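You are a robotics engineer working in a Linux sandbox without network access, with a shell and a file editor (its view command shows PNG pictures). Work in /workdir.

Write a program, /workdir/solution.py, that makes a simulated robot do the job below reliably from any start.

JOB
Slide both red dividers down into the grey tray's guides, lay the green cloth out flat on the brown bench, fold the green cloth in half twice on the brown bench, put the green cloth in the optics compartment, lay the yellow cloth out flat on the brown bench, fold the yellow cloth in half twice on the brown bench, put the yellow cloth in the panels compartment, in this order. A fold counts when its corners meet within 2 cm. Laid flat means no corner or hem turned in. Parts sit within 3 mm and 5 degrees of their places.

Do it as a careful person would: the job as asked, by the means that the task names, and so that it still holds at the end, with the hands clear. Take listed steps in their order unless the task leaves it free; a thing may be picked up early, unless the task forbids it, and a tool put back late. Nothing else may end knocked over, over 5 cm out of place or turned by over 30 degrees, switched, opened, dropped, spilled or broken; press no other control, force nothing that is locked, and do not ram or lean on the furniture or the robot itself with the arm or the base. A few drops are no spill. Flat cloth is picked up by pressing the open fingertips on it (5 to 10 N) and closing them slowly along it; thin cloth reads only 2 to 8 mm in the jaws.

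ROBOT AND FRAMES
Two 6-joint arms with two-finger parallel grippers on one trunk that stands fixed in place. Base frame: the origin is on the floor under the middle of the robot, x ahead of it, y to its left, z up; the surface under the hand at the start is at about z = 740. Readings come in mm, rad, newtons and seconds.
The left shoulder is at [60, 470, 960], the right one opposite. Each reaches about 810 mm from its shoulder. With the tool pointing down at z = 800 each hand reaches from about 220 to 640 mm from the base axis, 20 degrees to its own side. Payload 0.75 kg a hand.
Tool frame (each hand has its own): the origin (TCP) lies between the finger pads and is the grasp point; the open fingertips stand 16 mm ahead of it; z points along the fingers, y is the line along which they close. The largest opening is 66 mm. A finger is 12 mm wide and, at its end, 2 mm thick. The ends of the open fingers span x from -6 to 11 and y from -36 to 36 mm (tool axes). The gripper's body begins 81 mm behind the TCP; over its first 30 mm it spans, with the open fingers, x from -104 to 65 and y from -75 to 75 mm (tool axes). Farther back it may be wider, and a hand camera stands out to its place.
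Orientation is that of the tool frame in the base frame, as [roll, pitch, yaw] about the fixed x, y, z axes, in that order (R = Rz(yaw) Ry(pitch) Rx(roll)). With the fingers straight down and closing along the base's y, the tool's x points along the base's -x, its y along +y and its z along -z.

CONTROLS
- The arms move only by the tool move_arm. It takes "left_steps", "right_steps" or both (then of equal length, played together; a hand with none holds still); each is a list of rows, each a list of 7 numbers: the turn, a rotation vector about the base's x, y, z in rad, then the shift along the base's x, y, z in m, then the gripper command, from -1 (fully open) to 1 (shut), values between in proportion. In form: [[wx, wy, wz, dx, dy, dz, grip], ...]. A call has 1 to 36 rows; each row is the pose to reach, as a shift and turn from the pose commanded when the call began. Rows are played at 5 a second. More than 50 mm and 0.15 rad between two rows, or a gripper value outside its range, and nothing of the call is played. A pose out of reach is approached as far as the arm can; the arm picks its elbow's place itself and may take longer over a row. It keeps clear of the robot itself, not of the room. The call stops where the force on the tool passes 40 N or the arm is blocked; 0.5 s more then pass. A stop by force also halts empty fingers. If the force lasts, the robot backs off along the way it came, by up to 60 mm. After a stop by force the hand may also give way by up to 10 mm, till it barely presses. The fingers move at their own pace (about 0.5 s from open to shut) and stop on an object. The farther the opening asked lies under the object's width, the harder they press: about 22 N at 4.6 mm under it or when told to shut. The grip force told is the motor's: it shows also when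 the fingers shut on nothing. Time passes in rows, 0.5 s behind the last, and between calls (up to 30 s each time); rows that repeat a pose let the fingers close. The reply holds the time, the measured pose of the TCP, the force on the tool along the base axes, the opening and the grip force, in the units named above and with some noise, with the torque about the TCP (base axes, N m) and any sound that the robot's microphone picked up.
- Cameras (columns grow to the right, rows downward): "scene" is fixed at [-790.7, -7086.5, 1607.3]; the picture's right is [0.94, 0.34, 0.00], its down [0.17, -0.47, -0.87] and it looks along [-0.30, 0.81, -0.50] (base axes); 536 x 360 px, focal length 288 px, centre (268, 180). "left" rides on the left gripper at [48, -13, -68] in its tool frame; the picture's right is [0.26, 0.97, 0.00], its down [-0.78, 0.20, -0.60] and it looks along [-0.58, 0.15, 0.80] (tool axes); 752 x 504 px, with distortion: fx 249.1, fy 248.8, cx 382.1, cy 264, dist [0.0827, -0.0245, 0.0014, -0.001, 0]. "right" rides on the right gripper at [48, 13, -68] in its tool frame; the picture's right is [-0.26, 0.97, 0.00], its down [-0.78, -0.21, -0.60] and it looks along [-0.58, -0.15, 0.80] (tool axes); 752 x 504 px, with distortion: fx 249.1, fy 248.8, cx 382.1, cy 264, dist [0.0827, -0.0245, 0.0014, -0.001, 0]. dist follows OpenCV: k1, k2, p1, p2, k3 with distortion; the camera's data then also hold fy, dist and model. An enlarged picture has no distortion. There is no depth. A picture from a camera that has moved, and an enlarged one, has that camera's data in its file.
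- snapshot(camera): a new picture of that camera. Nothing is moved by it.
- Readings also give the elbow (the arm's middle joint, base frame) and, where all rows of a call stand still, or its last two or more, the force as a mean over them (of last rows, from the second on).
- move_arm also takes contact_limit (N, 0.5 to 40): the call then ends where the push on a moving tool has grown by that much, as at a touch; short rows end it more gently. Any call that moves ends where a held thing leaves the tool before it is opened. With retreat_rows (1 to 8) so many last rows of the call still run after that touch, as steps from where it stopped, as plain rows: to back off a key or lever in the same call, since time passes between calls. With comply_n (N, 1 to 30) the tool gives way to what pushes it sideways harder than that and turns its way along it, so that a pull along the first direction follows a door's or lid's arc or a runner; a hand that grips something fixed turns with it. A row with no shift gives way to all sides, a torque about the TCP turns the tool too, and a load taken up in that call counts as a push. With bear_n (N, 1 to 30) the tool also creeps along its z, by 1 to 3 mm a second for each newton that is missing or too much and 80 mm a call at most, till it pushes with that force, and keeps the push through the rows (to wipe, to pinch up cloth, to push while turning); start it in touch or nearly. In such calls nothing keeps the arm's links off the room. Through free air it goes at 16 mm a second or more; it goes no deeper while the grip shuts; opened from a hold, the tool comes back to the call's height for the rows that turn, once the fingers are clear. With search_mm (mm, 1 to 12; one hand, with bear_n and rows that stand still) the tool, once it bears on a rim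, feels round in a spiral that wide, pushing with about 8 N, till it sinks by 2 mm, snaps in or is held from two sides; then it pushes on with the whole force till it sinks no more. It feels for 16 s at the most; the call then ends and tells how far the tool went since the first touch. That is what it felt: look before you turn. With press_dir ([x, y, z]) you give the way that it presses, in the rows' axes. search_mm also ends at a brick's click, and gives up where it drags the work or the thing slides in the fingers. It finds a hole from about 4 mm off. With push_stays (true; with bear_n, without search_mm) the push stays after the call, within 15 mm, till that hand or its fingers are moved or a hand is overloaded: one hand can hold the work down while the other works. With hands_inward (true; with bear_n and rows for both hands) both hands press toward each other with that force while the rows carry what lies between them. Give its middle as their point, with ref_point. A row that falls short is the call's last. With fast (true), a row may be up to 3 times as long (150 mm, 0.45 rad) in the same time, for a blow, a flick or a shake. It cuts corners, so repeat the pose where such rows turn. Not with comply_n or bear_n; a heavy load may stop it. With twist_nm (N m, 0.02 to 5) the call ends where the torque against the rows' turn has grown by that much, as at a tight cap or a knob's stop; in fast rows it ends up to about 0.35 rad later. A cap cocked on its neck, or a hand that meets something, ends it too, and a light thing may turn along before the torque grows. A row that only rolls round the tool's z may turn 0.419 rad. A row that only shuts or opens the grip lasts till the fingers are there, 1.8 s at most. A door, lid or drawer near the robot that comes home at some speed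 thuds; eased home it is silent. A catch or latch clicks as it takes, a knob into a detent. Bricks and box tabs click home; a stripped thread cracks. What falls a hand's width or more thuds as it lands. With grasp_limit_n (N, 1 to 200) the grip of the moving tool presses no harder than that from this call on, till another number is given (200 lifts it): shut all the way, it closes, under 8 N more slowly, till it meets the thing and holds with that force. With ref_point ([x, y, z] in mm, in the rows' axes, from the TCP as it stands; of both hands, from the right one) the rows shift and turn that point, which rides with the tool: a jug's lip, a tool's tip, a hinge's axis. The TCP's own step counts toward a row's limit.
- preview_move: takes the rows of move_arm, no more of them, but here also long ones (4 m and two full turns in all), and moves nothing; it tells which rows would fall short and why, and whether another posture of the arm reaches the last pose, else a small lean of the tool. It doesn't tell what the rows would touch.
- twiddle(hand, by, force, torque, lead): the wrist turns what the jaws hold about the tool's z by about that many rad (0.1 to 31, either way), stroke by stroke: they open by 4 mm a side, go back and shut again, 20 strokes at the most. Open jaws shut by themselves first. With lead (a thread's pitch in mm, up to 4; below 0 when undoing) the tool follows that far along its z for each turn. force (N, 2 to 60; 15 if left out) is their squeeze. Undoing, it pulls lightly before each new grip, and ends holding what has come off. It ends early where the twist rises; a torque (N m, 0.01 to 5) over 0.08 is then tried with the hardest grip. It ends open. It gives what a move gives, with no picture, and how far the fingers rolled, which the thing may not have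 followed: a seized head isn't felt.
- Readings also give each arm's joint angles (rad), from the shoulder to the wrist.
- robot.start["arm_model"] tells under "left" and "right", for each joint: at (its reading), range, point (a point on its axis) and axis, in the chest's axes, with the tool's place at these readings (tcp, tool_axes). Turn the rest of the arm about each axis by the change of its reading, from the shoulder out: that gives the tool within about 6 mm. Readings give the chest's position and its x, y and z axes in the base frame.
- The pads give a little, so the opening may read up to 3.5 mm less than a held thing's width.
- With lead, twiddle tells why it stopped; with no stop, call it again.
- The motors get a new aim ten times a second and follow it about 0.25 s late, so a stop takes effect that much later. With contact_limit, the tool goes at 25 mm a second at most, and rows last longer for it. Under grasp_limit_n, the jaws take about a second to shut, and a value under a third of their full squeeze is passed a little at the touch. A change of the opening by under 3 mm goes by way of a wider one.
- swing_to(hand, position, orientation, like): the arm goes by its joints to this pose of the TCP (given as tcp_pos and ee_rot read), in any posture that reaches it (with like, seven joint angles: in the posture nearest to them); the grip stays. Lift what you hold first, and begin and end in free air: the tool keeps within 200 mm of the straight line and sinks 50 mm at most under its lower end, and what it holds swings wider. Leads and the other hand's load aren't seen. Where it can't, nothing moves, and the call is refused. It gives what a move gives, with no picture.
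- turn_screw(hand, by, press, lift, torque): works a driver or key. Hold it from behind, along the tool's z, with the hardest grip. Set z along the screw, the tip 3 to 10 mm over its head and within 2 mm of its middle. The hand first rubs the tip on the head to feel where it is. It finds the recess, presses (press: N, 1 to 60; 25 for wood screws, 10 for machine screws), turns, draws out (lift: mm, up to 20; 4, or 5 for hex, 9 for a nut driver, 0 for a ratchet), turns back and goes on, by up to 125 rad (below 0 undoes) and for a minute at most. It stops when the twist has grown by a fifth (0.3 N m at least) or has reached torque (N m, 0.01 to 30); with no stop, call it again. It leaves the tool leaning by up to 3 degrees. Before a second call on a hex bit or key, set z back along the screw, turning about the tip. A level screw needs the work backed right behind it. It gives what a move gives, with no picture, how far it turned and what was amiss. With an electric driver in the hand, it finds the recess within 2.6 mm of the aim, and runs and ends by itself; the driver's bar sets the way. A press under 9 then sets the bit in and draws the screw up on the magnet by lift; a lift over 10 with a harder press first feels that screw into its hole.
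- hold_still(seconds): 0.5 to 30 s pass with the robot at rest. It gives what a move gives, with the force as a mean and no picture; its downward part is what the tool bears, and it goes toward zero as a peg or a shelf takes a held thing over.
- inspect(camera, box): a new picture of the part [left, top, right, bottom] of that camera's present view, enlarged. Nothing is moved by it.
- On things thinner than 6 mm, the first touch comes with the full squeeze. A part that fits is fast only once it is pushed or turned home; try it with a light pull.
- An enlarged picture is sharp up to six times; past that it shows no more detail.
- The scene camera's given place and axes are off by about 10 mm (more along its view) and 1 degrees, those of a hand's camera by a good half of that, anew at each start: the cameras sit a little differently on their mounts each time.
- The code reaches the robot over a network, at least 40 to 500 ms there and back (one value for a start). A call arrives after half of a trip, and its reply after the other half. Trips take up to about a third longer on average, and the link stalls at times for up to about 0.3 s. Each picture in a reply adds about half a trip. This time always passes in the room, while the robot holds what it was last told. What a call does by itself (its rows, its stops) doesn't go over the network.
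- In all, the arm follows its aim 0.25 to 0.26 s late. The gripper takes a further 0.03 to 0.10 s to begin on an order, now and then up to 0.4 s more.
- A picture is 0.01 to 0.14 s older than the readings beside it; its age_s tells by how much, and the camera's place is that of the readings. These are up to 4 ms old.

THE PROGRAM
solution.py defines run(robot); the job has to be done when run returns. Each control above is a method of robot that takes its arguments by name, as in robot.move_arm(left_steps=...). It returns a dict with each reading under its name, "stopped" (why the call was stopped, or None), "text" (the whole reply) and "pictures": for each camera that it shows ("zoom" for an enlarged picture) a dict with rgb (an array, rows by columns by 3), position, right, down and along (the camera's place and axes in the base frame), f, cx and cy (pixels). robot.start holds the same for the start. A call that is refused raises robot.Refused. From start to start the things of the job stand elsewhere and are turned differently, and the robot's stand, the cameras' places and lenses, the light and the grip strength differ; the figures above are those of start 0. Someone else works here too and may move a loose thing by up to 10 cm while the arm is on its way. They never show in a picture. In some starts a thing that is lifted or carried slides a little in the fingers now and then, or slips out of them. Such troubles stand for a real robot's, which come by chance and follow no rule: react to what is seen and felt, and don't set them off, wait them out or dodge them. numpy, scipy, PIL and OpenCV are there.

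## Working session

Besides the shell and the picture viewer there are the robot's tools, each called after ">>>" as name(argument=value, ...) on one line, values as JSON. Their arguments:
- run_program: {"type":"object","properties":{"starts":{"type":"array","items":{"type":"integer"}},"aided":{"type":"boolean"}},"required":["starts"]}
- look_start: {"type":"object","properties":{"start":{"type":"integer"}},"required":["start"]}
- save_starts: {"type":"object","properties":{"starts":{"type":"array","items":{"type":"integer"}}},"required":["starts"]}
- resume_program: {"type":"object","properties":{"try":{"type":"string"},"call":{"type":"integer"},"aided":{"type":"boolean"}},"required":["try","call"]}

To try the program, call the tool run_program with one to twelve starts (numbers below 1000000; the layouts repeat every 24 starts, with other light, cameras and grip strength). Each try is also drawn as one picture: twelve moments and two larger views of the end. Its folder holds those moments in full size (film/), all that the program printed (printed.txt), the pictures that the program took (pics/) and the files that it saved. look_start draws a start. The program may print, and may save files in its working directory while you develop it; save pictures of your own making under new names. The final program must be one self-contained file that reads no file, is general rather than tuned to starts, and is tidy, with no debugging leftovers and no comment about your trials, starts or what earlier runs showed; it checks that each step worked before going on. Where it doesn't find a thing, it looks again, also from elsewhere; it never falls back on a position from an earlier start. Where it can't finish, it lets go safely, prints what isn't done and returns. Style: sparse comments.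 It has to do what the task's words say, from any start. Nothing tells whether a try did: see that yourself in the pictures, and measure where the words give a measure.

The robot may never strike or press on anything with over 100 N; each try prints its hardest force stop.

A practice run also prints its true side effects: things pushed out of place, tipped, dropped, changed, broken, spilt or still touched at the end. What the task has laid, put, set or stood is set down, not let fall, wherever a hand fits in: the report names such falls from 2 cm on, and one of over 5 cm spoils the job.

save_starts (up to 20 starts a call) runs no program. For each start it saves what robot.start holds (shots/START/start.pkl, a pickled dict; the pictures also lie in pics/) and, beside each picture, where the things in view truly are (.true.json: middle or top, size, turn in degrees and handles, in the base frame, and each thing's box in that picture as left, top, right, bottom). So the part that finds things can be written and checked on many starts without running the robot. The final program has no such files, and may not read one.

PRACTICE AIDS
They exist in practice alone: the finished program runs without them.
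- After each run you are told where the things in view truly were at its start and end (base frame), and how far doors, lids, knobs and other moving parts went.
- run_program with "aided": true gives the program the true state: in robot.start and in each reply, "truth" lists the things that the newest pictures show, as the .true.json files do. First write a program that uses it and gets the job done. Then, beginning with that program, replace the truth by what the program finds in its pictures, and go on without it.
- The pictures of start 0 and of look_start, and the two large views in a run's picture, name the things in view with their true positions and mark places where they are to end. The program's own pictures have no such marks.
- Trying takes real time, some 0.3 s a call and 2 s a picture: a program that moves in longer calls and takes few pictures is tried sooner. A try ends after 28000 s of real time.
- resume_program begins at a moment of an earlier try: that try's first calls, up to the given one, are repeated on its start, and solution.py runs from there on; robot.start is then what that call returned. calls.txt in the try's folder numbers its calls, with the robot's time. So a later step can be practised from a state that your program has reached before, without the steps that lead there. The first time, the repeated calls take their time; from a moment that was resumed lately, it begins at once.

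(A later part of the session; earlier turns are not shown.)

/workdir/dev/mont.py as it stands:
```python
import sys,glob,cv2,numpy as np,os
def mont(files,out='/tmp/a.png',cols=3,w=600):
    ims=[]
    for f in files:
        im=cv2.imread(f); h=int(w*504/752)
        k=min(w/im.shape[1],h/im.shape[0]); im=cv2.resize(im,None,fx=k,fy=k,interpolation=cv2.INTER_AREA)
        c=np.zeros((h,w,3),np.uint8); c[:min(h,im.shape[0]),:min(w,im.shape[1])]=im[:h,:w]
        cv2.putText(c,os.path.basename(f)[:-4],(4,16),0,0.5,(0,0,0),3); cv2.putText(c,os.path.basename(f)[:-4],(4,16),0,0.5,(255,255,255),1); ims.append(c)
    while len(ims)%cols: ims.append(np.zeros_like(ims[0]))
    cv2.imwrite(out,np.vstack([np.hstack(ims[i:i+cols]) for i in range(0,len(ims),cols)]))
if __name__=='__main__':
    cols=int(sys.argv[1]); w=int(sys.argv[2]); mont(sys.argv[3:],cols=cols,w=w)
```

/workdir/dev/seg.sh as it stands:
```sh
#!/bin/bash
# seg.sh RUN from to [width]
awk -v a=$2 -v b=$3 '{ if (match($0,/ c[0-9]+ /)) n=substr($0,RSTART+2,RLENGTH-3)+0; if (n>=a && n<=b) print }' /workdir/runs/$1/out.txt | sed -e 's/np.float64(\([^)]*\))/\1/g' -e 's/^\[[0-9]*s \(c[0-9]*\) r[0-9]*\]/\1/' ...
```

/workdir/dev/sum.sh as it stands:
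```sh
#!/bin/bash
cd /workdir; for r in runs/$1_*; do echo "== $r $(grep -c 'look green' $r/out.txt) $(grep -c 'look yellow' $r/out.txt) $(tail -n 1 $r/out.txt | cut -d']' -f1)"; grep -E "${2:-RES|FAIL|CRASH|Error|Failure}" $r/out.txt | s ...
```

>>> run_program(starts=[40,33,30,32,37,46], aided=true)

```text
start 40: the program ran to its end; ended at 956 s after 531 calls; force stops 0; side effects: none; picture: runs/098_start40/film.png
truly, at the start (base frame, mm): divider middle [413.0, -40.0, 762.0], turned 82.0 degrees; divider middle [647.0, 96.0, 762.0], turned 143.0 degrees; green cloth middle [377.0, 423.0, 758.0], its own corners [[397.0, 409.0, 741.0], [362.0, 348.0, 743.0], [385.0, 439.0, 793.0], [414.0, 539.0, 742.0]], 27% lying open; brown bench top [635.0, 50.0, 740.0], turned -90.0 degrees; optics compartment top [415.0, -260.0, 744.0], turned -90.0 degrees; yellow cloth middle [596.0, 260.0, 755.0], its own corners [[640.0, 383.0, 741.0], [594.0, 282.0, 741.0], [565.0, 177.0, 741.0], [554.0, 314.0, 758.0]], 32% lying open; panels compartment top [639.0, -260.0, 744.0], turned -90.0 degrees; cloth tray middle [527.0, -260.0, 757.0], turned -90.0 degrees
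truly, at the end (base frame, mm): divider middle [549.0, -261.0, 766.0], turned 90.0 degrees; divider middle [507.0, -260.0, 766.0], turned 90.0 degrees; green cloth middle [444.0, 24.0, 743.0], its own corners [[311.0, -54.0, 747.0], [362.0, 161.0, 750.0], [553.0, 124.0, 741.0], [533.0, -116.0, 741.0]], 90% lying open; brown bench top [635.0, 50.0, 740.0], turned -90.0 degrees; optics compartment top [415.0, -260.0, 744.0], turned -90.0 degrees; yellow cloth middle [593.0, 402.0, 754.0], its own corners [[673.0, 405.0, 756.0], [534.0, 464.0, 743.0], [612.0, 389.0, 740.0], [625.0, 389.0, 741.0]], 22% lying open; panels compartment top [639.0, -260.0, 744.0], turned -90.0 degrees; cloth tray middle [527.0, -260.0, 757.0], turned -90.0 degrees
Not done: the green cloth into OPTICS, the yellow cloth into PANELS (the green cloth doesn't stay folded).

start 33: the program ran to its end; ended at 1299 s after 622 calls; force stops 0; side effects: optics cloth on the floor; cloth tray was pushed out of place; picture: runs/098_start33/film.png
truly, at the start (base frame, mm): divider middle [384.0, -64.0, 762.0], turned 53.0 degrees; divider middle [601.0, -64.0, 762.0], turned 173.0 degrees; green cloth middle [398.0, 294.0, 758.0], its own corners [[382.0, 288.0, 740.0], [333.0, 218.0, 749.0], [372.0, 262.0, 766.0], [457.0, 340.0, 741.0]], 29% lying open; brown bench top [635.0, -50.0, 740.0], turned -90.0 degrees; optics compartment top [415.0, -360.0, 744.0], turned -90.0 degrees; yellow cloth middle [590.0, 246.0, 762.0], its own corners [[560.0, 348.0, 741.0], [558.0, 278.0, 741.0], [522.0, 173.0, 741.0], [632.0, 224.0, 775.0]], 21% lying open; cloth tray middle [527.0, -360.0, 757.0], turned -90.0 degrees
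truly, at the end (base frame, mm): divider middle [495.0, -167.0, 766.0], turned 105.0 degrees; divider middle [455.0, -177.0, 766.0], turned 105.0 degrees; green cloth middle [101.0, 665.0, 11.0], its own corners [[233.0, 558.0, 11.0], [63.0, 584.0, 15.0], [90.0, 758.0, 3.0], [90.0, 628.0, 13.0]], 37% lying open; brown bench top [635.0, -50.0, 740.0], turned -90.0 degrees; optics compartment top [367.0, -201.0, 744.0], turned -75.0 degrees; yellow cloth middle [349.0, -106.0, 775.0], its own corners [[355.0, -55.0, 767.0], [360.0, -60.0, 740.0], [346.0, -114.0, 768.0], [357.0, -72.0, 741.0]], 17% lying open; panels compartment top [583.0, -143.0, 744.0], turned -75.0 degrees; cloth tray middle [475.0, -172.0, 757.0], turned -75.0 degrees
Not done: the green cloth into OPTICS, the yellow cloth into PANELS (the green cloth isn't in sight).

start 30: the program ran to its end; ended at 1737 s after 738 calls; force stops 0; side effects: none; picture: runs/098_start30/film.png
truly, at the start (base frame, mm): divider middle [454.0, 35.0, 762.0], turned -102.0 degrees; divider middle [299.0, 126.0, 762.0], turned 86.0 degrees; green cloth middle [361.0, 424.0, 758.0], its own corners [[374.0, 422.0, 741.0], [329.0, 354.0, 743.0], [379.0, 318.0, 761.0], [425.0, 490.0, 741.0]], 28% lying open; brown bench top [585.0, 100.0, 740.0], turned -90.0 degrees; optics compartment top [365.0, -210.0, 744.0], turned -90.0 degrees; yellow cloth middle [552.0, 292.0, 758.0], its own corners [[485.0, 382.0, 741.0], [518.0, 290.0, 741.0], [532.0, 211.0, 741.0], [653.0, 243.0, 744.0]], 25% lying open; panels compartment top [589.0, -210.0, 744.0], turned -90.0 degrees; cloth tray middle [477.0, -210.0, 757.0], turned -90.0 degrees
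truly, at the end (base frame, mm): divider middle [455.0, -210.0, 766.0], turned -90.0 degrees; divider middle [498.0, -210.0, 766.0], turned 90.0 degrees; green cloth middle [377.0, -204.0, 750.0], its own corners [[334.0, -125.0, 745.0], [334.0, -135.0, 755.0], [328.0, -131.0, 745.0], [331.0, -139.0, 750.0]], 24% lying open; brown bench top [585.0, 100.0, 740.0], turned -90.0 degrees; optics compartment top [364.0, -210.0, 744.0], turned -90.0 degrees; yellow cloth middle [406.0, -1.0, 743.0], its own corners [[517.0, -47.0, 742.0], [275.0, -61.0, 755.0], [291.0, 140.0, 742.0], [548.0, 101.0, 741.0]], 83% lying open; panels compartment top [588.0, -210.0, 744.0], turned -90.0 degrees; cloth tray middle [476.0, -210.0, 757.0], turned -90.0 degrees
Not done: the yellow cloth into PANELS (the yellow cloth doesn't stay folded).

start 32: the program ran to its end; ended at 299 s after 163 calls; force stops 0; side effects: none; picture: runs/098_start32/film.png
truly, at the start (base frame, mm): divider middle [566.0, -98.0, 762.0], turned 116.0 degrees; divider middle [397.0, -89.0, 762.0], turned 47.0 degrees; green cloth middle [339.0, 274.0, 756.0], its own corners [[373.0, 272.0, 741.0], [335.0, 201.0, 741.0], [380.0, 177.0, 769.0], [364.0, 393.0, 742.0]], 31% lying open; brown bench top [585.0, -100.0, 740.0], turned -90.0 degrees; optics compartment top [365.0, -410.0, 744.0], turned -90.0 degrees; yellow cloth middle [578.0, 181.0, 762.0], its own corners [[502.0, 255.0, 741.0], [535.0, 179.0, 741.0], [552.0, 112.0, 741.0], [656.0, 100.0, 743.0]], 23% lying open; panels compartment top [589.0, -410.0, 744.0], turned -90.0 degrees; cloth tray middle [477.0, -410.0, 757.0], turned -90.0 degrees
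truly, at the end (base frame, mm): divider middle [566.0, -98.0, 762.0], turned 116.0 degrees; divider middle [498.0, -410.0, 766.0], turned 90.0 degrees; green cloth middle [339.0, 274.0, 756.0], its own corners [[373.0, 272.0, 741.0], [335.0, 201.0, 741.0], [380.0, 177.0, 769.0], [364.0, 393.0, 742.0]], 31% lying open; brown bench top [585.0, -100.0, 740.0], turned -90.0 degrees; optics compartment top [365.0, -410.0, 744.0], turned -90.0 degrees; yellow cloth middle [578.0, 181.0, 762.0], its own corners [[502.0, 255.0, 741.0], [535.0, 179.0, 741.0], [552.0, 112.0, 741.0], [656.0, 100.0, 743.0]], 23% lying open; panels compartment top [589.0, -410.0, 744.0], turned -90.0 degrees; cloth tray middle [477.0, -410.0, 757.0], turned -90.0 degrees
Not done: both dividers into their guides, the green cloth into OPTICS, the yellow cloth into PANELS (the dividers aren't both in their guides).

start 37: the program ran to its end; ended at 1320 s after 589 calls; force stops 0; side effects: none; picture: runs/098_start37/film.png
truly, at the start (base frame, mm): divider middle [390.0, -28.0, 762.0], turned -103.0 degrees; divider middle [582.0, 58.0, 762.0], turned 81.0 degrees; green cloth middle [356.0, 279.0, 758.0], its own corners [[377.0, 273.0, 740.0], [302.0, 215.0, 759.0], [350.0, 175.0, 748.0], [419.0, 347.0, 741.0]], 28% lying open; brown bench top [585.0, 0.0, 740.0], turned -90.0 degrees; optics compartment top [365.0, -310.0, 744.0], turned -90.0 degrees; yellow cloth middle [592.0, 219.0, 761.0], its own corners [[523.0, 301.0, 741.0], [553.0, 221.0, 741.0], [555.0, 143.0, 742.0], [694.0, 165.0, 744.0]], 26% lying open; panels compartment top [589.0, -310.0, 744.0], turned -90.0 degrees; cloth tray middle [477.0, -310.0, 757.0], turned -90.0 degrees
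truly, at the end (base frame, mm): divider middle [498.0, -310.0, 766.0], turned -90.0 degrees; divider middle [456.0, -310.0, 766.0], turned 90.0 degrees; green cloth middle [477.0, -3.0, 746.0], its own corners [[462.0, -128.0, 753.0], [459.0, 101.0, 773.0], [514.0, 130.0, 755.0], [492.0, -95.0, 759.0]], 35% lying open; brown bench top [585.0, 0.0, 740.0], turned -90.0 degrees; optics compartment top [365.0, -310.0, 744.0], turned -90.0 degrees; panels compartment top [589.0, -310.0, 744.0], turned -90.0 degrees; cloth tray middle [477.0, -310.0, 757.0], turned -90.0 degrees
Not done: the green cloth into OPTICS, the yellow cloth into PANELS (the green cloth doesn't stay folded).

start 46: the program ran to its end; ended at 958 s after 476 calls; force stops 0; side effects: none; picture: runs/098_start46/film.png
truly, at the start (base frame, mm): divider middle [522.0, -41.0, 762.0], turned 173.0 degrees; divider middle [458.0, 75.0, 762.0], turned 49.0 degrees; green cloth middle [332.0, 355.0, 754.0], its own corners [[364.0, 330.0, 741.0], [304.0, 290.0, 762.0], [331.0, 238.0, 756.0], [384.0, 413.0, 741.0]], 31% lying open; brown bench top [585.0, 100.0, 740.0], turned -90.0 degrees; optics compartment top [365.0, -210.0, 744.0], turned -90.0 degrees; yellow cloth middle [559.0, 337.0, 762.0], its own corners [[507.0, 436.0, 741.0], [517.0, 353.0, 741.0], [558.0, 237.0, 741.0], [606.0, 256.0, 764.0]], 21% lying open; panels compartment top [589.0, -210.0, 744.0], turned -90.0 degrees; cloth tray middle [477.0, -210.0, 757.0], turned -90.0 degrees
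truly, at the end (base frame, mm): divider middle [498.0, -214.0, 766.0], turned -89.0 degrees; divider middle [469.0, -214.0, 780.0], turned 83.0 degrees; green cloth middle [431.0, 54.0, 755.0], its own corners [[360.0, 146.0, 750.0], [454.0, -27.0, 749.0], [436.0, -28.0, 741.0], [423.0, 39.0, 763.0]], 28% lying open; brown bench top [585.0, 100.0, 740.0], turned -90.0 degrees; optics compartment top [365.0, -216.0, 744.0], turned -89.0 degrees; yellow cloth middle [615.0, 442.0, 751.0], its own corners [[573.0, 462.0, 761.0], [550.0, 455.0, 757.0], [598.0, 441.0, 741.0], [679.0, 461.0, 741.0]], 24% lying open; panels compartment top [589.0, -212.0, 744.0], turned -89.0 degrees; cloth tray middle [477.0, -214.0, 757.0], turned -89.0 degrees
Not done: the green cloth into OPTICS, the yellow cloth into PANELS (the green cloth doesn't stay folded).
```

```bash
cd /workdir; dev/sum.sh 098 'RES|FAIL|CRASH|Error|Failure|folded\?|entered|seated|STOP' 150 | tr -s ' ' | head -190
```

```text
== runs/098_start30 11 28 [1734s c737 r2922
[82s c40] entered (0,0) [ 88.65 -0.59 11.56 -90.34 0.72 12.36] [-3.7 -0.8 -0.3]
[84s c41] seated [ 89.2 -0.84 -1.81 -89.8 -0.05 -1.92] [0.4 0.7 2.9]
[113s c54] entered (0,0) [ 89.67 0.51 11.69 -89.33 0.36 12.39] [-3.2 -1.6 0.5]
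[115s c55] seated [ 89.37 0.38 -1.5 -89.63 0.71 -1.14] [-1.4 -0.2 2.2]
[469s c207] RES flat dt 10 z [13,2,1,8] open 0.99 top 13.0
[484s c215] STOP stopped in row 4 (left hand): the held thing left the tool; the commanded pose is now the measured one
[511s c227] folded? 1 [ 1. 4. -3. 4.] [2. 3. 4. 6.] 2.69
[511s c227] RES F1 L[9,-12,11] R[-3,2,7]
[554s c247] folded? 2 [ 3. 1. 0. -1.] [11. 1. 4. 2.] 4.71
[554s c247] RES F2 max 25 pairs [11. 12.] open 0.26 top 18.0
[615s c268] RES stow max 15 pairs [7. 8.] open 0.24 top 34.0 [14,7]
[615s c268] folded? 2 [ 3. 9. -1. -20.] [2. 7. 6. 1.] 6.38
[927s c391] STOP stopped in row 3 (left hand): the held thing left the tool; the commanded pose is now the measured one
[1194s c496] STOP stopped in row 4 (left hand): the held thing left the tool; the commanded pose is now the measured one
[1411s c593] RES flat dt 13 z [12,1,4,1] open 0.98 top 12.0
[1456s c612] folded? 1 [-2. 4. -0. -2.] [ 2. 5. 5. 18.] 3.67
[1456s c612] RES undone 1 max 268 pairs [ 6. 12.] open 0.5 top 28.0 L[-2,-6,0] R[3,11,3]
[1564s c661] RES flat dt 14 z [2,9,1,12] open 0.98 top 12.0
[1604s c680] folded? 1 [ 1. 0. -2. 7.] [ 5. 4. 1. 15.] 2.15
[1604s c680] RES undone 1 max 263 pairs [ 5. 21.] open 0.51 top 18.0 L[-1,2,5] R[13,12,12]
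[1734s c737] FAIL the yellow cloth doesn't stay folded < run
== runs/098_start32 0 0 [294s c162 r235
[70s c40] entered (0,0) [ 89.06 -0.08 16.12 -89.94 -0.28 15.54] [-1.9 -0.3 -0.2]
[72s c41] seated [ 89.33 -0.45 -1.49 -89.67 -0.37 -1.03] [-2. -1.7 3.4]
[75s c43] FAIL no divider can be taken
[105s c60] FAIL no divider can be taken
[136s c77] FAIL no divider can be taken
[168s c94] FAIL no divider can be taken
[199s c111] FAIL no divider can be taken
[231s c128] FAIL no divider can be taken
[262s c145] FAIL no divider can be taken
[294s c162] FAIL the dividers aren't both in their guides < run
== runs/098_start33 22 2 [1298s c621 r1764
[71s c39] entered (0,0) [ 88.72 -0.37 16.82 -90.28 -0.55 16.84] [-4.2 -1.1 0.3]
[73s c40] seated [ 89. -0.91 -1.34 -90. -0.76 -1.51] [-5.1 -0.3 1.6]
[92s c50] FAIL the tray isn't where it was
[151s c84] FAIL the tray isn't where it was
[225s c121] entered (0,0) [ 89.8 0.6 12.47 -89.19 0.44 13.09] [-3.9 -3.4 0.1]
[227s c122] seated [ 89.71 0.15 -0.66 -89.29 0.26 -0.48] [-2.9 -1.7 1.7]
[442s c215] FAIL the hands can't lay the cloth together < spread lay drape pair_way
[470s c228] STOP stopped in row 3 (right hand): the held thing left the tool; the commanded pose is now the measured one
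[536s c262] STOP stopped in row 4 (right hand): the held thing left the tool; the commanded pose is now the measured one
[541s c263] FAIL the right hand doesn't hold the cloth < spread lay check_hold
[610s c291] FAIL the hands can't lay the cloth together < spread lay drape pair_way
[655s c310] FAIL the hands can't lay the cloth together < spread lay drape pair_way
[839s c378] STOP stopped in row 7 (left hand): the held thing left the tool; the commanded pose is now the measured one
[858s c387] FAIL the hands can't lay the cloth together < spread lay drape pair_way
[1005s c445] STOP stopped in row 5 (left hand): the held thing left the tool; the commanded pose is now the measured one
[1024s c457] FAIL the hands can't lay the cloth together < spread lay drape pair_way
[1047s c470] FAIL the green cloth is out of reach < spread lift_by_tip
[1060s c477] FAIL the green cloth is out of reach < spread lift_by_tip
[1073s c484] FAIL the green cloth is out of reach < spread lift_by_tip
[1086s c491] FAIL the green cloth is out of reach < spread lift_by_tip
[1100s c498] FAIL the green cloth is out of reach < spread lift_by_tip
[1201s c559] FAIL the green cloth isn't in sight < look
[1294s c620] FAIL the green cloth isn't in sight < look
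[1298s c621] FAIL the green cloth isn't in sight < run look
== runs/098_start37 27 2 [1316s c588 r2243
[74s c39] entered (0,0) [ 90.1 -0.47 13.83 -88.89 0.46 13.29] [-3.6 -1. 0.4]
[76s c40] seated [ 90.34 -1.33 -0.33 -88.65 0.08 -0.63] [-1.3 1.2 3.3]
[134s c69] entered (0,0) [ 90.65 0.33 12.71 -88.35 0.28 12.55] [-3.3 -1.3 0.7]
[136s c70] seated [ 90.33 -0.22 -0.74 -88.67 0.98 -1.24] [-0.2 -0.5 7.5]
[355s c159] STOP stopped in row 5 (right hand): the held thing left the tool; the commanded pose is now the measured one
[410s c185] STOP stopped in row 6 (right hand): the held thing left the tool; the commanded pose is now the measured one
[459s c211] STOP stopped in row 5 (left hand): the held thing left the tool; the commanded pose is now the measured one
[558s c262] RES flat dt 9 z [1,2,9,1] open 0.98 top 11.0
[601s c281] folded? 1 [ 0. -0. 5. -1.] [5. 4. 7. 1.] 5.89
[601s c281] RES F1 L[3,4,1] R[-24,-4,5]
[645s c302] folded? 2 [-2. -0. 6. 3.] [7. 2. 7. 6.] 1.59
[645s c302] RES F2 max 39 pairs [ 5. 12.] open 0.26 top 41.0
[707s c321] RES stow max 35 pairs [4. 7.] open 0.23 top 58.0 [13,8]
[707s c321] folded? 2 [ 1. 21. -9. -29.] [ 3. 7. 15. 4.] 7.6
[872s c387] STOP stopped in row 7 (left hand): the held thing left the tool; the commanded pose is now the measured one
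[875s c388] FAIL the left hand doesn't hold the cloth < spread lay check_hold
[910s c402] STOP stopped in row 6 (right hand): the held thing left the tool; the commanded pose is now the measured one
[1140s c513] RES flat dt 18 z [8,3,1,12] open 0.99 top 12.0
[1170s c525] STOP stopped in row 16 (right hand): the held thing left the tool; the commanded pose is now the measured one
[1187s c535] RES undone 1 max 160 pairs [16. 31.] open 0.23 top 30.0 L[53,1,138] R[69,5,144]
[1238s c553] STOP stopped in row 7 (left hand): the held thing left the tool; the commanded pose is now the measured one
[1281s c572] STOP stopped in row 4 (left hand): the held thing left the tool; the commanded pose is now the measured one
[1316s c588] FAIL the green cloth doesn't stay folded < run
== runs/098_start40 26 2 [952s c530 r1293
[59s c40] entered (0,0) [ 89.28 1.88 16.74 -89.72 0.98 16.14] [-4.4 -1.6 -0.5]
[61s c41] seated [ 89.19 1.58 0.01 -89.81 0.88 0.01] [-6.3 -2. 3.5]
[107s c70] entered (0,0) [ 90.69 1.28 14.72 -88.31 0.6 15.13] [-6. -1.6 0.2]
[109s c71] seated [ 90.45 0.9 -0.27 -88.55 0.81 -0.41] [-4.6 -1.1 5. ]
[175s c107] STOP stopped in row 4 (left hand): the held thing left the tool; the commanded pose is now the measured one
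[244s c139] FAIL the left hand doesn't hold the cloth < spread lay take check_hold
[632s c346] STOP stopped in row 4 (left hand): the held thing left the tool; the commanded pose is now the measured one
[952s c530] FAIL the green cloth doesn't stay folded < run
== runs/098_start46 26 2 [954s c475 r1191
[67s c40] entered (0,0) [ 89.14 -0.83 12.58 -89.86 -0.46 12.82] [-3.2 -0.4 -0.7]
[69s c41] seated [ 89.05 -0.67 -1.05 -89.95 0.07 -1.19] [-3. 0.1 0.9]
[92s c54] entered (0,0) [ 91.17 -1.8 16.05 -87.83 -0.49 15.22] [-4.8 -0.9 2.8]
[94s c55] seated [ 93.02 -2.1 7.29 -85.97 -0.62 6.27] [-9.2 -5. 19.4]
[773s c389] RES flat dt 7 z [1,1,12,1] open 0.99 top 12.0
[808s c406] folded? 1 [ 0. 1. -2. -0.] [3. 7. 5. 5.] 1.82
[808s c406] RES F1 L[1,-2,7] R[1,-4,0]
[839s c422] FAIL the way is out of the left arm's reach < second_fold release move
[848s c427] RES undone 2 max 209 pairs [33. 58.] open 0.38 top 36.0 L[-19,-55,2] R[-45,-109,18]
[933s c467] STOP stopped in row 7 (left hand): the held thing left the tool; the commanded pose is now the measured one
[954s c475] FAIL the green cloth doesn't stay folded < run
```

```bash
cd /workdir && dev/seg.sh 098_start32 27 62 200 | tr -s ' ' | head -40; echo; dev/seg.sh 098_start33 27 135 210 | tr -s ' ' | grep -vE "fit_held|candidate" | head -70
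```

```text
c27 mount left (np.int64(200),array([ 1.9 , 1.48,-5.11,-0.01, 0.01, 0.01]))
c27 mount right (np.int64(201),array([-0.26, 0.75,-2.27, 0.01,-0. , 0.01]))
c27 scene [ 581.36 -105.72 725. ] [600.49 349.27 15. ] 1.56 [ 471.47 -415.75 757. ] -0.01 px 0.11 0.93
c27 candidate [ 564.02 -103.55 760.77] [ 0.01 -0.04 1. ] 417 1.0
c27 candidate [394.05 -92.11 761.9 ] [-0.03 0.03 1. ] 234 0.91
c27 dividers [(array([ 564.02,-103.55, 760.77]),116.1,1.0),(array([394.05,-92.11,761.9 ]),46.9,1.0)]
c30 refit [-1.04 -1.3 -1.28] [-2.01 -2.14 -0.58] [92 15 9 3 6 19] 1.0
c32 grasp right 11.2 [-0.71 0.34 -1.12] [0. 0.] [-40.42 -0. -0. ]
c34 fit_held [30.3,30.3,30.3,30.3,28.9,25.8]
c34 held [-40.34 -0.06 -2.32] world [390.73 -94.06 817.84] [-0.44 0.26 47.06] [([566.0,-98.0,762.0],116.0,0),([395.0,-90.0,818.0],47.0,1)]
c36 fit_held [30.6,30.6,30.6,30.6,28.7,30.4]
c36 held [-40.34 0.19 -2.53] world [ 493.3 -415.8 822.54] [ 0.46 -0.23 89.26] [([566.0,-98.0,762.0],116.0,0),([499.0,-410.0,823.0],89.0,0)]
c36 tray [ 470.67 -415.67 757. ] -0.36 [98 4 37] 1.0 0.95 [([477.0,-410.0,757.0],-90.0)]
c39 over [ 0.47 1.73 -1.07]
c40 entered (0,0) [ 89.06 -0.08 16.12 -89.94 -0.28 15.54] [-1.9 -0.3 -0.2]
c41 seated [ 89.33 -0.45 -1.49 -89.67 -0.37 -1.03] [-2. -1.7 3.4]
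c43 FAIL no divider can be taken
c56 tray [ 471.06 -416.18 757. ] -0.45 [28 30 37 1 22 3 7 16 20 1 43 25 3 9 4 18 25 8 3 48 23 46 1 32] 0.74 1.01 [([477.0,-410.0,757.0],-90.0)]
c56 candidate [ 564.28 -103.67 760.89] [ 0.01 -0.05 1. ] 430 1.0
c56 candidate [ 493.68 -416.55 764.96] [ 0.02 -0.03 1. ] 405 0.97
c56 dividers [(array([ 564.28,-103.67, 760.89]),116.1,1.0),(array([ 493.68,-416.55, 764.96]),90.0,1.0)]
c60 tray [ 470.75 -415.47 757. ] -0.41 [140 46 48 23 48 23 141 46] 1.0 0.43 [([477.0,-410.0,757.0],-90.0)]
c60 in tray {1: array([[ 89.19, -2.16, -1.61],
 [-89.81, -1.75, -0.87]])} [([566.0,-98.0,762.0],0),([498.0,-410.0,766.0],0)]
c60 FAIL no divider can be taken

c27 mount left (np.int64(207),array([-2.97, 0.83, 4.69, 0.01, 0.01, 0.01]))
c27 mount right (np.int64(198),array([ 5.07,-4.98,-9.6 , 0. , 0.01, 0.01]))
c27 scene [630.08 -42.21 725. ] [599.89 349.31 15. ] -1.56 [ 525.27 -353.52 757. ] 0.01 px 0.09 0.96
c27 dividers [(array([597.71,-56.57,761.57]),173.8,1.0),(array([378.96,-57.42,764.1 ]),54.3,1.0)]
c30 refit [-0.14 -0.72 -2.93] [ 0.02 0.31 -1.05] [ 10 3 127 112 5 18] 1.0
c32 grasp right 11.2 [ 0.33 -0.66 -1.57] [0. 0.] [-41.38 0. 0. ]
c34 held [-41.43 -0.7 -1.47] world [376.81 -60.6 815.65] [-0.41 0.24 54.12] [([381.0,-66.0,817.0],54.0,1),([601.0,-64.0,762.0],173.0,0)]
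c36 held [-41.35 -0.68 -0.81] world [ 546.22 -352.41 820.51] [ 0.45 -0.23 90.17] [([548.0,-359.0,822.0],90.0,1),([601.0,-64.0,762.0],173.0,0)]
c36 tray [ 525.38 -353.54 757. ] 0.44 [127 2 40] 1.0 0.12 [([527.0,-360.0,757.0],-90.0)]
c38 over [ 0.17 0.92 -0.47]
c39 entered (0,0) [ 88.72 -0.37 16.82 -90.28 -0.55 16.84] [-4.2 -1.1 0.3]
c40 seated [ 89. -0.91 -1.34 -90. -0.76 -1.51] [-5.1 -0.3 1.6]
c44 refit [0.64 0.25 0.22] [ 1.3 0.77 -0.41] [88 4 85 11 29 29] 1.0
c46 grasp right 11.2 [ 1.5 -1.49 -1.59] [0.46 0.05] [56.87 0. -0. ]
c48 held [-52.54 -0.52 23.63] world [594.78 -57.76 812.52] [ 0.02 -7.26 174.47] [([548.0,-360.0,766.0],90.0,0),([598.0,-65.0,813.0],174.0,5)]
c50 held [-52.49 -0.57 23.57] world [ 504.15 -350.72 821.58] [-0.34 0.66 90.67] [([548.0,-360.0,766.0],90.0,0),([506.0,-356.0,822.0],90.0,0)]
c50 tray [ 522.83 -352.27 757. ] 3.57 [33 5 17] 0.27 14.51 [([527.0,-360.0,757.0],-90.0)]
c50 FAIL the tray isn't where it was
c53 held [-52.59 0.07 24.67] world [ 341.65 -121.6 821.3 ] [ -1.74 0.01 -89.53] [([494.0,-166.0,766.0],105.0,0),([346.0,-129.0,821.0],-91.0,3)]
c58 refit [3.22 6.92 4.94] [-3.72 -3.06 -3.36] [51 18 0 18 0 4] 0.98
c71 tray [ 470.7 -165.16 757. ] 15.44 [ 2 52 7 12 26 3 102 24 42 112 41 35 14 4 25 7 32 7] 0.99 252.15 [([474.0,-171.0,757.0],-75.0)]
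c71 dividers [(array([ 491.63,-159.78, 764.14]),105.4,1.0),(array([ 347.96,-123.19, 790.23]),86.2,0.95)]
c75 tray [ 471.11 -164.97 757. ] 15.45 [136 43 25 43 115 47] 1.0 0.48 [([474.0,-171.0,757.0],-75.0)]
c75 in tray {1: array([[ 89.35, -0.12, -0.67],
 [-89.65, -0.2 , -0.76]])} [([494.0,-166.0,766.0],0),([351.0,-129.0,791.0],18)]
c75 dividers [(array([ 491.31,-159.59, 765.3 ]),105.5,1.0),(array([ 344.7 ,-122.95, 786.83]),86.2,0.95)]
c78 refit [-1.7 -3.21 2.35] [-0.59 0.46 0.01] [83 5 71 19 12 23] 1.0
c80 grasp right 11.2 [ 3.78 -2.09 -1.28] [0. 0.] [57.03 -0. -0. ]
c82 held [-52.92 -0.72 12.74] world [ 345.19 -123.52 843.36] [ 12.55 -12.02 84.87] [([494.0,-166.0,766.0],105.0,0),([349.0,-128.0,844.0],-95.0,16)]
c84 held [-52.86 -0.78 12.56] world [ 450.73 -167.76 822.49] [ 0.93 -0.38 105.32] [([494.0,-166.0,766.0],105.0,0),([454.0,-173.0,823.0],-75.0,2)]
c84 tray [ 471.02 -170.54 757. ] 17.21 [57 11] 0.38 12.35 [([474.0,-171.0,757.0],-75.0)]
c84 FAIL the tray isn't where it was
c87 held [-53.54 -0.95 9.65] world [340.02 36.34 816.58] [ 1.78 3.16 -90.36] [([494.0,-166.0,766.0],105.0,0),([346.0,30.0,817.0],89.0,3)]
c92 refit [-1.89 2.03 -0.9 ] [ 0.37 0.44 -0.68] [ 99 17 4 101 8 13] 1.0
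c105 tray [ 470.52 -165.17 757. ] 15.44 [ 6 51 8 16 26 101 23 43 112 40 44 15 3 25 7 37 8] 0.99 0.66 [([474.0,-171.0,757.0],-75.0)]
c105 dividers [(array([342.18, 42.24,764.86]),89.7,1.0),(array([ 491.33,-159.85, 764.43]),105.4,1.0)]
c109 tray [ 471.18 -164.94 757. ] 15.46 [135 44 25 44 128 46] 1.0 0.74 [([474.0,-171.0,757.0],-75.0)]
c109 in tray {1: array([[ 89.47, -0.13, -0.98],
 [-89.53, -0.3 , -0.4 ]])} [([494.0,-166.0,766.0],0),([347.0,36.0,762.0],0)]
c112 refit [-1.25 0.3 -1.41] [ 0.01 3.57 -0.24] [127 12 130 4 0 0] 1.0
c114 grasp right 11.2 [-0.73 -2.56 -6.03] [0. 0.] [-40.33 -0. -0. ]
c116 held [-42.9 -0.36 -5.84] world [341.47 41.95 818.84] [ 0.11 -0.8 89.23] [([494.0,-166.0,766.0],105.0,0),([347.0,36.0,817.0],89.0,0)]
c118 held [-42.8 -0.48 -4.26] world [ 452.53 -171.13 821.8 ] [ 0.43 -0.06 105.46] [([494.0,-166.0,766.0],105.0,0),([456.0,-177.0,822.0],105.0,1)]
c118 tray [ 471.31 -165.03 757. ] 15.45 [141 3 33] 0.97 0.19 [([474.0,-171.0,757.0],-75.0)]
c120 over [ 0.22 -1.29 1.37]
c121 entered (0,0) [ 89.8 0.6 12.47 -89.19 0.44 13.09] [-3.9 -3.4 0.1]
c122 seated [ 89.71 0.15 -0.66 -89.29 0.26 -0.48] [-2.9 -1.7 1.7]
c128 tray [ 470.85 -164.86 757. ] 15.46 [136 38 26 40 127 46] 1.0 0.54 [([474.0,-171.0,757.0],-75.0)]
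c128 in tray {1: array([[ 89.42, -0.27, -1.13],
 [-89.58, -0.48, -0.82]]),-1: array([[ 90.04, 1.16, -0.75],
 [-88.96, 0.75, -0.86]])} [([494.0,-166.0,766.0],0),([454.0,-176.0,766.0],0)]
c132 labels [0.95 0.18] [0.15 0.87]
```

```bash
cd /workdir && dev/seg.sh 098_start46 42 80 260 | tr -s ' ' | grep -vE "fit_held|candidate" | head -40; python dev/mont.py 3 600 $(ls runs/098_start46/d_00[5-7]*box*)
```

```text
c45 refit [0.18 0.72 0.95] [ 1.24 -0.56 -0.08] [ 0 28 111 119 4 19] 1.0
c47 grasp right 11.1 [4.91 0.63 2.52] [0.29 0.34] [-41.69 0. 0. ]
c49 held [-34.06 0.26 19.41] world [461.3 68.95 803.99] [-0.23 0.63 49.44] [([498.0,-210.0,766.0],-90.0,0),([458.0,67.0,805.0],49.0,1)]
c51 held [-32.16 0.19 21.53] world [ 459.06 -208.86 821.71] [-2.6 2.83 89.91] [([498.0,-210.0,766.0],-90.0,0),([457.0,-210.0,822.0],90.0,4)]
c51 tray [ 479.03 -204.58 757. ] 1.56 [51 32 52] 0.83 10.57 [([477.0,-210.0,757.0],-90.0)]
c53 over [ 0.68 0.96 -0.12]
c54 entered (0,0) [ 91.17 -1.8 16.05 -87.83 -0.49 15.22] [-4.8 -0.9 2.8]
c55 seated [ 93.02 -2.1 7.29 -85.97 -0.62 6.27] [-9.2 -5. 19.4]
c61 tray [ 479.64 -209.12 757. ] -0.04 [137 51 38 25 40 27 142 41] 1.0 0.41 [([477.0,-210.0,757.0],-90.0)]
c61 in tray {1: array([[ 89.11, -1.66, -0.93],
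 [-89.89, -2.05, -0.69]]),-1: array([[ 89.06, -3.19, -7.59],
 [-89.82, -0.18, -1.73]])} [([499.0,-210.0,766.0],0),([460.0,-207.0,781.0],10)]
c69 tray [ 479.85 -209.09 757. ] -0.02 [ 42 26 138 51 134 51 39 26] 1.0 0.24 [([477.0,-210.0,757.0],-90.0)]
c69 in tray {1: array([[ 89.16, -1.91, -0.98],
 [-89.84, -2.19, -0.69]]),-1: array([[ 90.28, -4.67, 0.96],
 [-88.64, -0.34, -2.48]])} [([499.0,-210.0,766.0],0),([461.0,-206.0,781.0],10)]
c73 labels [0.95 0.17] [0.15 0.88]
c77 look yellow area 0.179 sure 1.00 sides [113. 174. 93. 159.] gaps [50.2 4.8 5.1 38.6] [[636,406],[527,436],[525,261],[617,248]]
c77 truth [[510,437,1],[520,354,1],[561,238,1],[609,257,24]] 0.21 76.0
c77 park [612.6 460.92] 195.09
```

View /tmp/a.png

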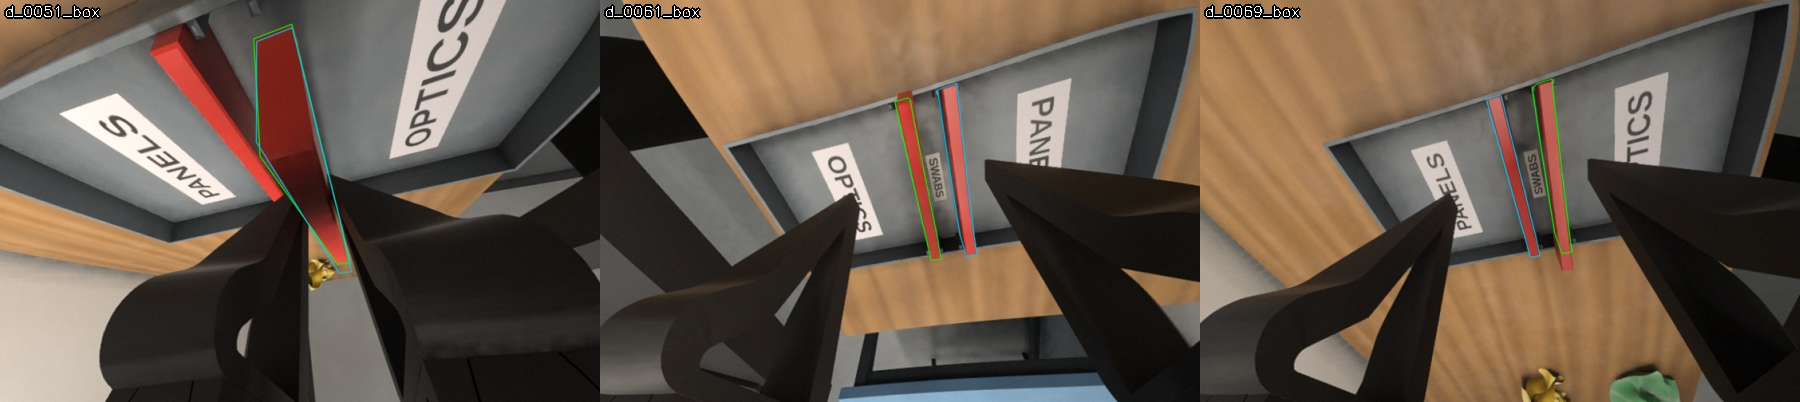

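```bash
cd /workdir && cat dev/sheets.py | head -30; python dev/sheets.py 7 280 098_start40; dev/seg.sh 098_start40 90 531 200 | tr -s ' ' | grep -E "look|pair |hang|laid|stretch|FAIL" | sed -e 's/ sure.*gaps/ gaps/' -e 's/ \[\[.*//' | cut -c1-120 | head -120
```

```text
import sys,glob,cv2,numpy as np,re
# sheets.py cols size run[:from:to] ...
cols,size=int(sys.argv[1]),int(sys.argv[2]); tiles=[]
for a in sys.argv[3:]:
    r,*k=a.split(':'); fs=sorted(glob.glob(f'/workdir/runs/{r}/d_*sheet.jpg'))[slice(*[int(x) if x else None for x in k]) if k else slice(None)]
    log=open(f'/workdir/runs/{r}/out.txt').read().splitlines()
    for f in fs:
        n=int(re.search(r'd_(\d+)',f).group(1)); im=cv2.resize(cv2.imread(f),(size,size),interpolation=cv2.INTER_AREA)
        i=next((i for i,l in enumerate(log) if f' c{n} ' in l and 'look' in l),None); tag=''
        if i is not None:
            m=re.search(r'area (\S+)',log[i]); tag=m.group(1)[1:4] if m else ''
            for l in log[i+1:]:
                if '] look' in l: break
                if '] pair' in l: tag+=' '+'/'.join(x for x in re.findall(r'\], ([\d]+)[.\d]*,',l))
                if '] hang' in l: tag+=' D'
                if 'FAIL' in l: tag+=' X'
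        for c,w in (((0,0,0),3),((255,255,255),1)): cv2.putText(im,f'{n} {tag}',(2,12),0,0.42,c,w,cv2.LINE_AA)
        tiles.append(im)
    while len(tiles)%cols: tiles.append(np.zeros((size,size,3),np.uint8))
cv2.imwrite('/tmp/a.png',np.vstack([np.hstack(tiles[i:i+cols]) for i in range(0,len(tiles),cols)]))
c99 look yellow area 0.205 gaps [ 9.5 23.9 8.5 8.6]
c102 look green area 0.241 gaps [ 9.5 21.2 6. 1.4]
c112 hang 210.75 [208,-17,-23,200]
c118 look green area 0.310 gaps [80.8 11.4 5.5 0.6]
c118 pair 0.45 [([412.0,26.0],44,0.91),([449.0,216.0],38,0.5)]
c139 FAIL the left hand doesn't hold the cloth < spread lay take check_hold
c146 look green area 0.302 gaps [26.2 26.8 17.9 2.3]
c146 pair 0.37 [([420.0,21.0],44,1.0),([429.0,186.0],44,0.5)]
c161 stretch 242.97 241.34 2.4 2.4
c163 laid 1.0 l[537,139,15]w2.4 r[535,-101,12]w2.4
c168 look green area 0.288 gaps [ 2.3 36.2 2.2 16.1]
c168 pair 0.23 [([547.0,-101.0],38,0.8),([553.0,177.0],44,0.5)]
c182 stretch 327.97 326.0 2.4 2.0
c184 laid 1.0 l[533,222,13]w2.4 r[532,-99,12]w2.0
c189 look green area 0.401 gaps [11.1 71.6 3.3 1.4]
c189 pair 0.34 [([469.0,81.0],44,0.56),([569.0,-82.0],38,0.64)]
c200 stretch 187.57 185.35 1.6 1.6
c202 laid 1.0 l[514,93,11]w1.6 r[516,-89,15]w1.6
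c207 look green area 0.843 gaps [ 4.3 12.5 3.4 3.3]
c207 pair 1.91 [([318.0,-103.0],32.0,1.0),([550.0,-95.0],32.0,1.0)]
c221 stretch 233.11 231.22 1.2 1.6
c225 laid -1.0 l[320,117,7]w1.2 r[323,-111,10]w1.6
c230 look green area 0.981 gaps [ 0.7 9.8 18.2 4.1]
c238 look green area 0.994 gaps [ 0.6 5.4 20.8 3.4]
c246 look green area 0.989 gaps [ 0.8 5.5 19.1 4.3]
c246 pair 2.22 [([546.0,-121.0],32.0,1.0),([559.0,110.0],32.0,1.0)]
c261 laid -1.0 l[319,117,9]w1.2 r[321,-110,10]w1.6
c266 look green area 0.994 gaps [ 3.8 5.9 9.5 21.5]
c279 look green area 0.962 gaps [ 2.8 8.3 4. 14.6]
c288 look green area 0.993 gaps [ 3.4 5.9 4. 15.4]
c296 look green area 0.958 gaps [ 3.3 7.1 3. 11.3]
c296 pair 0.96 [([330.0,104.0],32.0,1.0),([315.0,-118.0],32.0,1.0)]
c309 laid 1.0 l[538,112,13]w1.6 r[538,-114,15]w1.6
c314 look green area 0.996 gaps [ 3.4 8.1 22.9 1.2]
c322 look green area 0.982 gaps [ 3.7 5.8 23. 1.5]
c330 look green area 0.969 gaps [ 5.4 6.2 13.4 0.8]
c330 pair 0.89 [([543.0,-116.0],32.0,1.0),([541.0,116.0],32.0,1.0)]
c361 laid -1.0 l[322,113,11]w2.0 r[326,-112,6]w1.6
c366 look green area 0.972 gaps [ 3.9 6.5 5.6 20.7]
c379 look green area 0.971 gaps [ 4.8 5.5 2.7 14.9]
c388 look green area 0.994 gaps [ 4.3 4. 2.1 15.6]
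c396 look green area 0.988 gaps [ 4.8 4.8 2. 15.3]
c396 pair 1.92 [([542.0,142.0],32.0,1.0),([306.0,119.0],32.0,1.0)]
c409 stretch 227.79 225.27 2.0 1.6
c411 laid 1.0 l[540,112,14]w2.0 r[534,-112,12]w1.6
c416 look green area 0.854 gaps [ 3.8 23.2 4.5 2.8]
c416 pair 1.21 [([538.0,-113.0],32.0,1.0),([546.0,113.0],32.0,1.0)]
c429 stretch 230.29 231.43 1.6 2.4
c431 laid 1.0 l[540,117,15]w1.6 r[538,-114,15]w2.0
c436 look green area 0.843 gaps [ 5.5 25.5 4.5 3.3]
c436 pair 0.66 [([545.0,-120.0],38,0.8),([543.0,112.0],38,0.69)]
c447 stretch 230.78 229.08 1.6 1.6
c449 laid 1.0 l[533,129,14]w1.6 r[532,-98,8]w1.6
c454 look green area 0.827 gaps [ 1.3 25.2 3.9 0.6]
c454 pair 2.09 [([330.0,-104.0],32.0,1.0),([526.0,-112.0],32.0,1.0)]
c467 stretch 188.5 185.79 1.6 1.6
c471 laid -1.0 l[320,94,11]w1.6 r[325,-88,8]w1.6
c476 look green area 0.802 gaps [21.9 9.3 0.5 2.8]
c476 pair 0.45 [([531.0,-50.0],38,0.5),([307.0,-88.0],38,0.6)]
c485 stretch 226.4 224.0 2.0 1.2
c487 laid 1.0 l[532,121,13]w2.0 r[530,-98,16]w1.2
c492 look green area 0.879 gaps [ 2.8 14.4 27.1 10.5]
c492 pair 1.91 [([546.0,-82.0],32.0,1.0),([541.0,119.0],32.0,1.0)]
c506 stretch 209.06 206.76 2.0 2.0
c510 laid -1.0 l[325,101,6]w1.6 r[327,-102,5]w2.0
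c515 look green area 0.839 gaps [14.4 2.7 7.7 19.4]
c515 pair 0.81 [([333.0,-122.0],38,0.8),([322.0,104.0],38,0.8)]
c526 stretch 236.84 233.42 1.6 1.6
c528 laid 1.0 l[531,133,16]w1.6 r[529,-98,10]w1.6
c530 FAIL the green cloth doesn't stay folded < run
```

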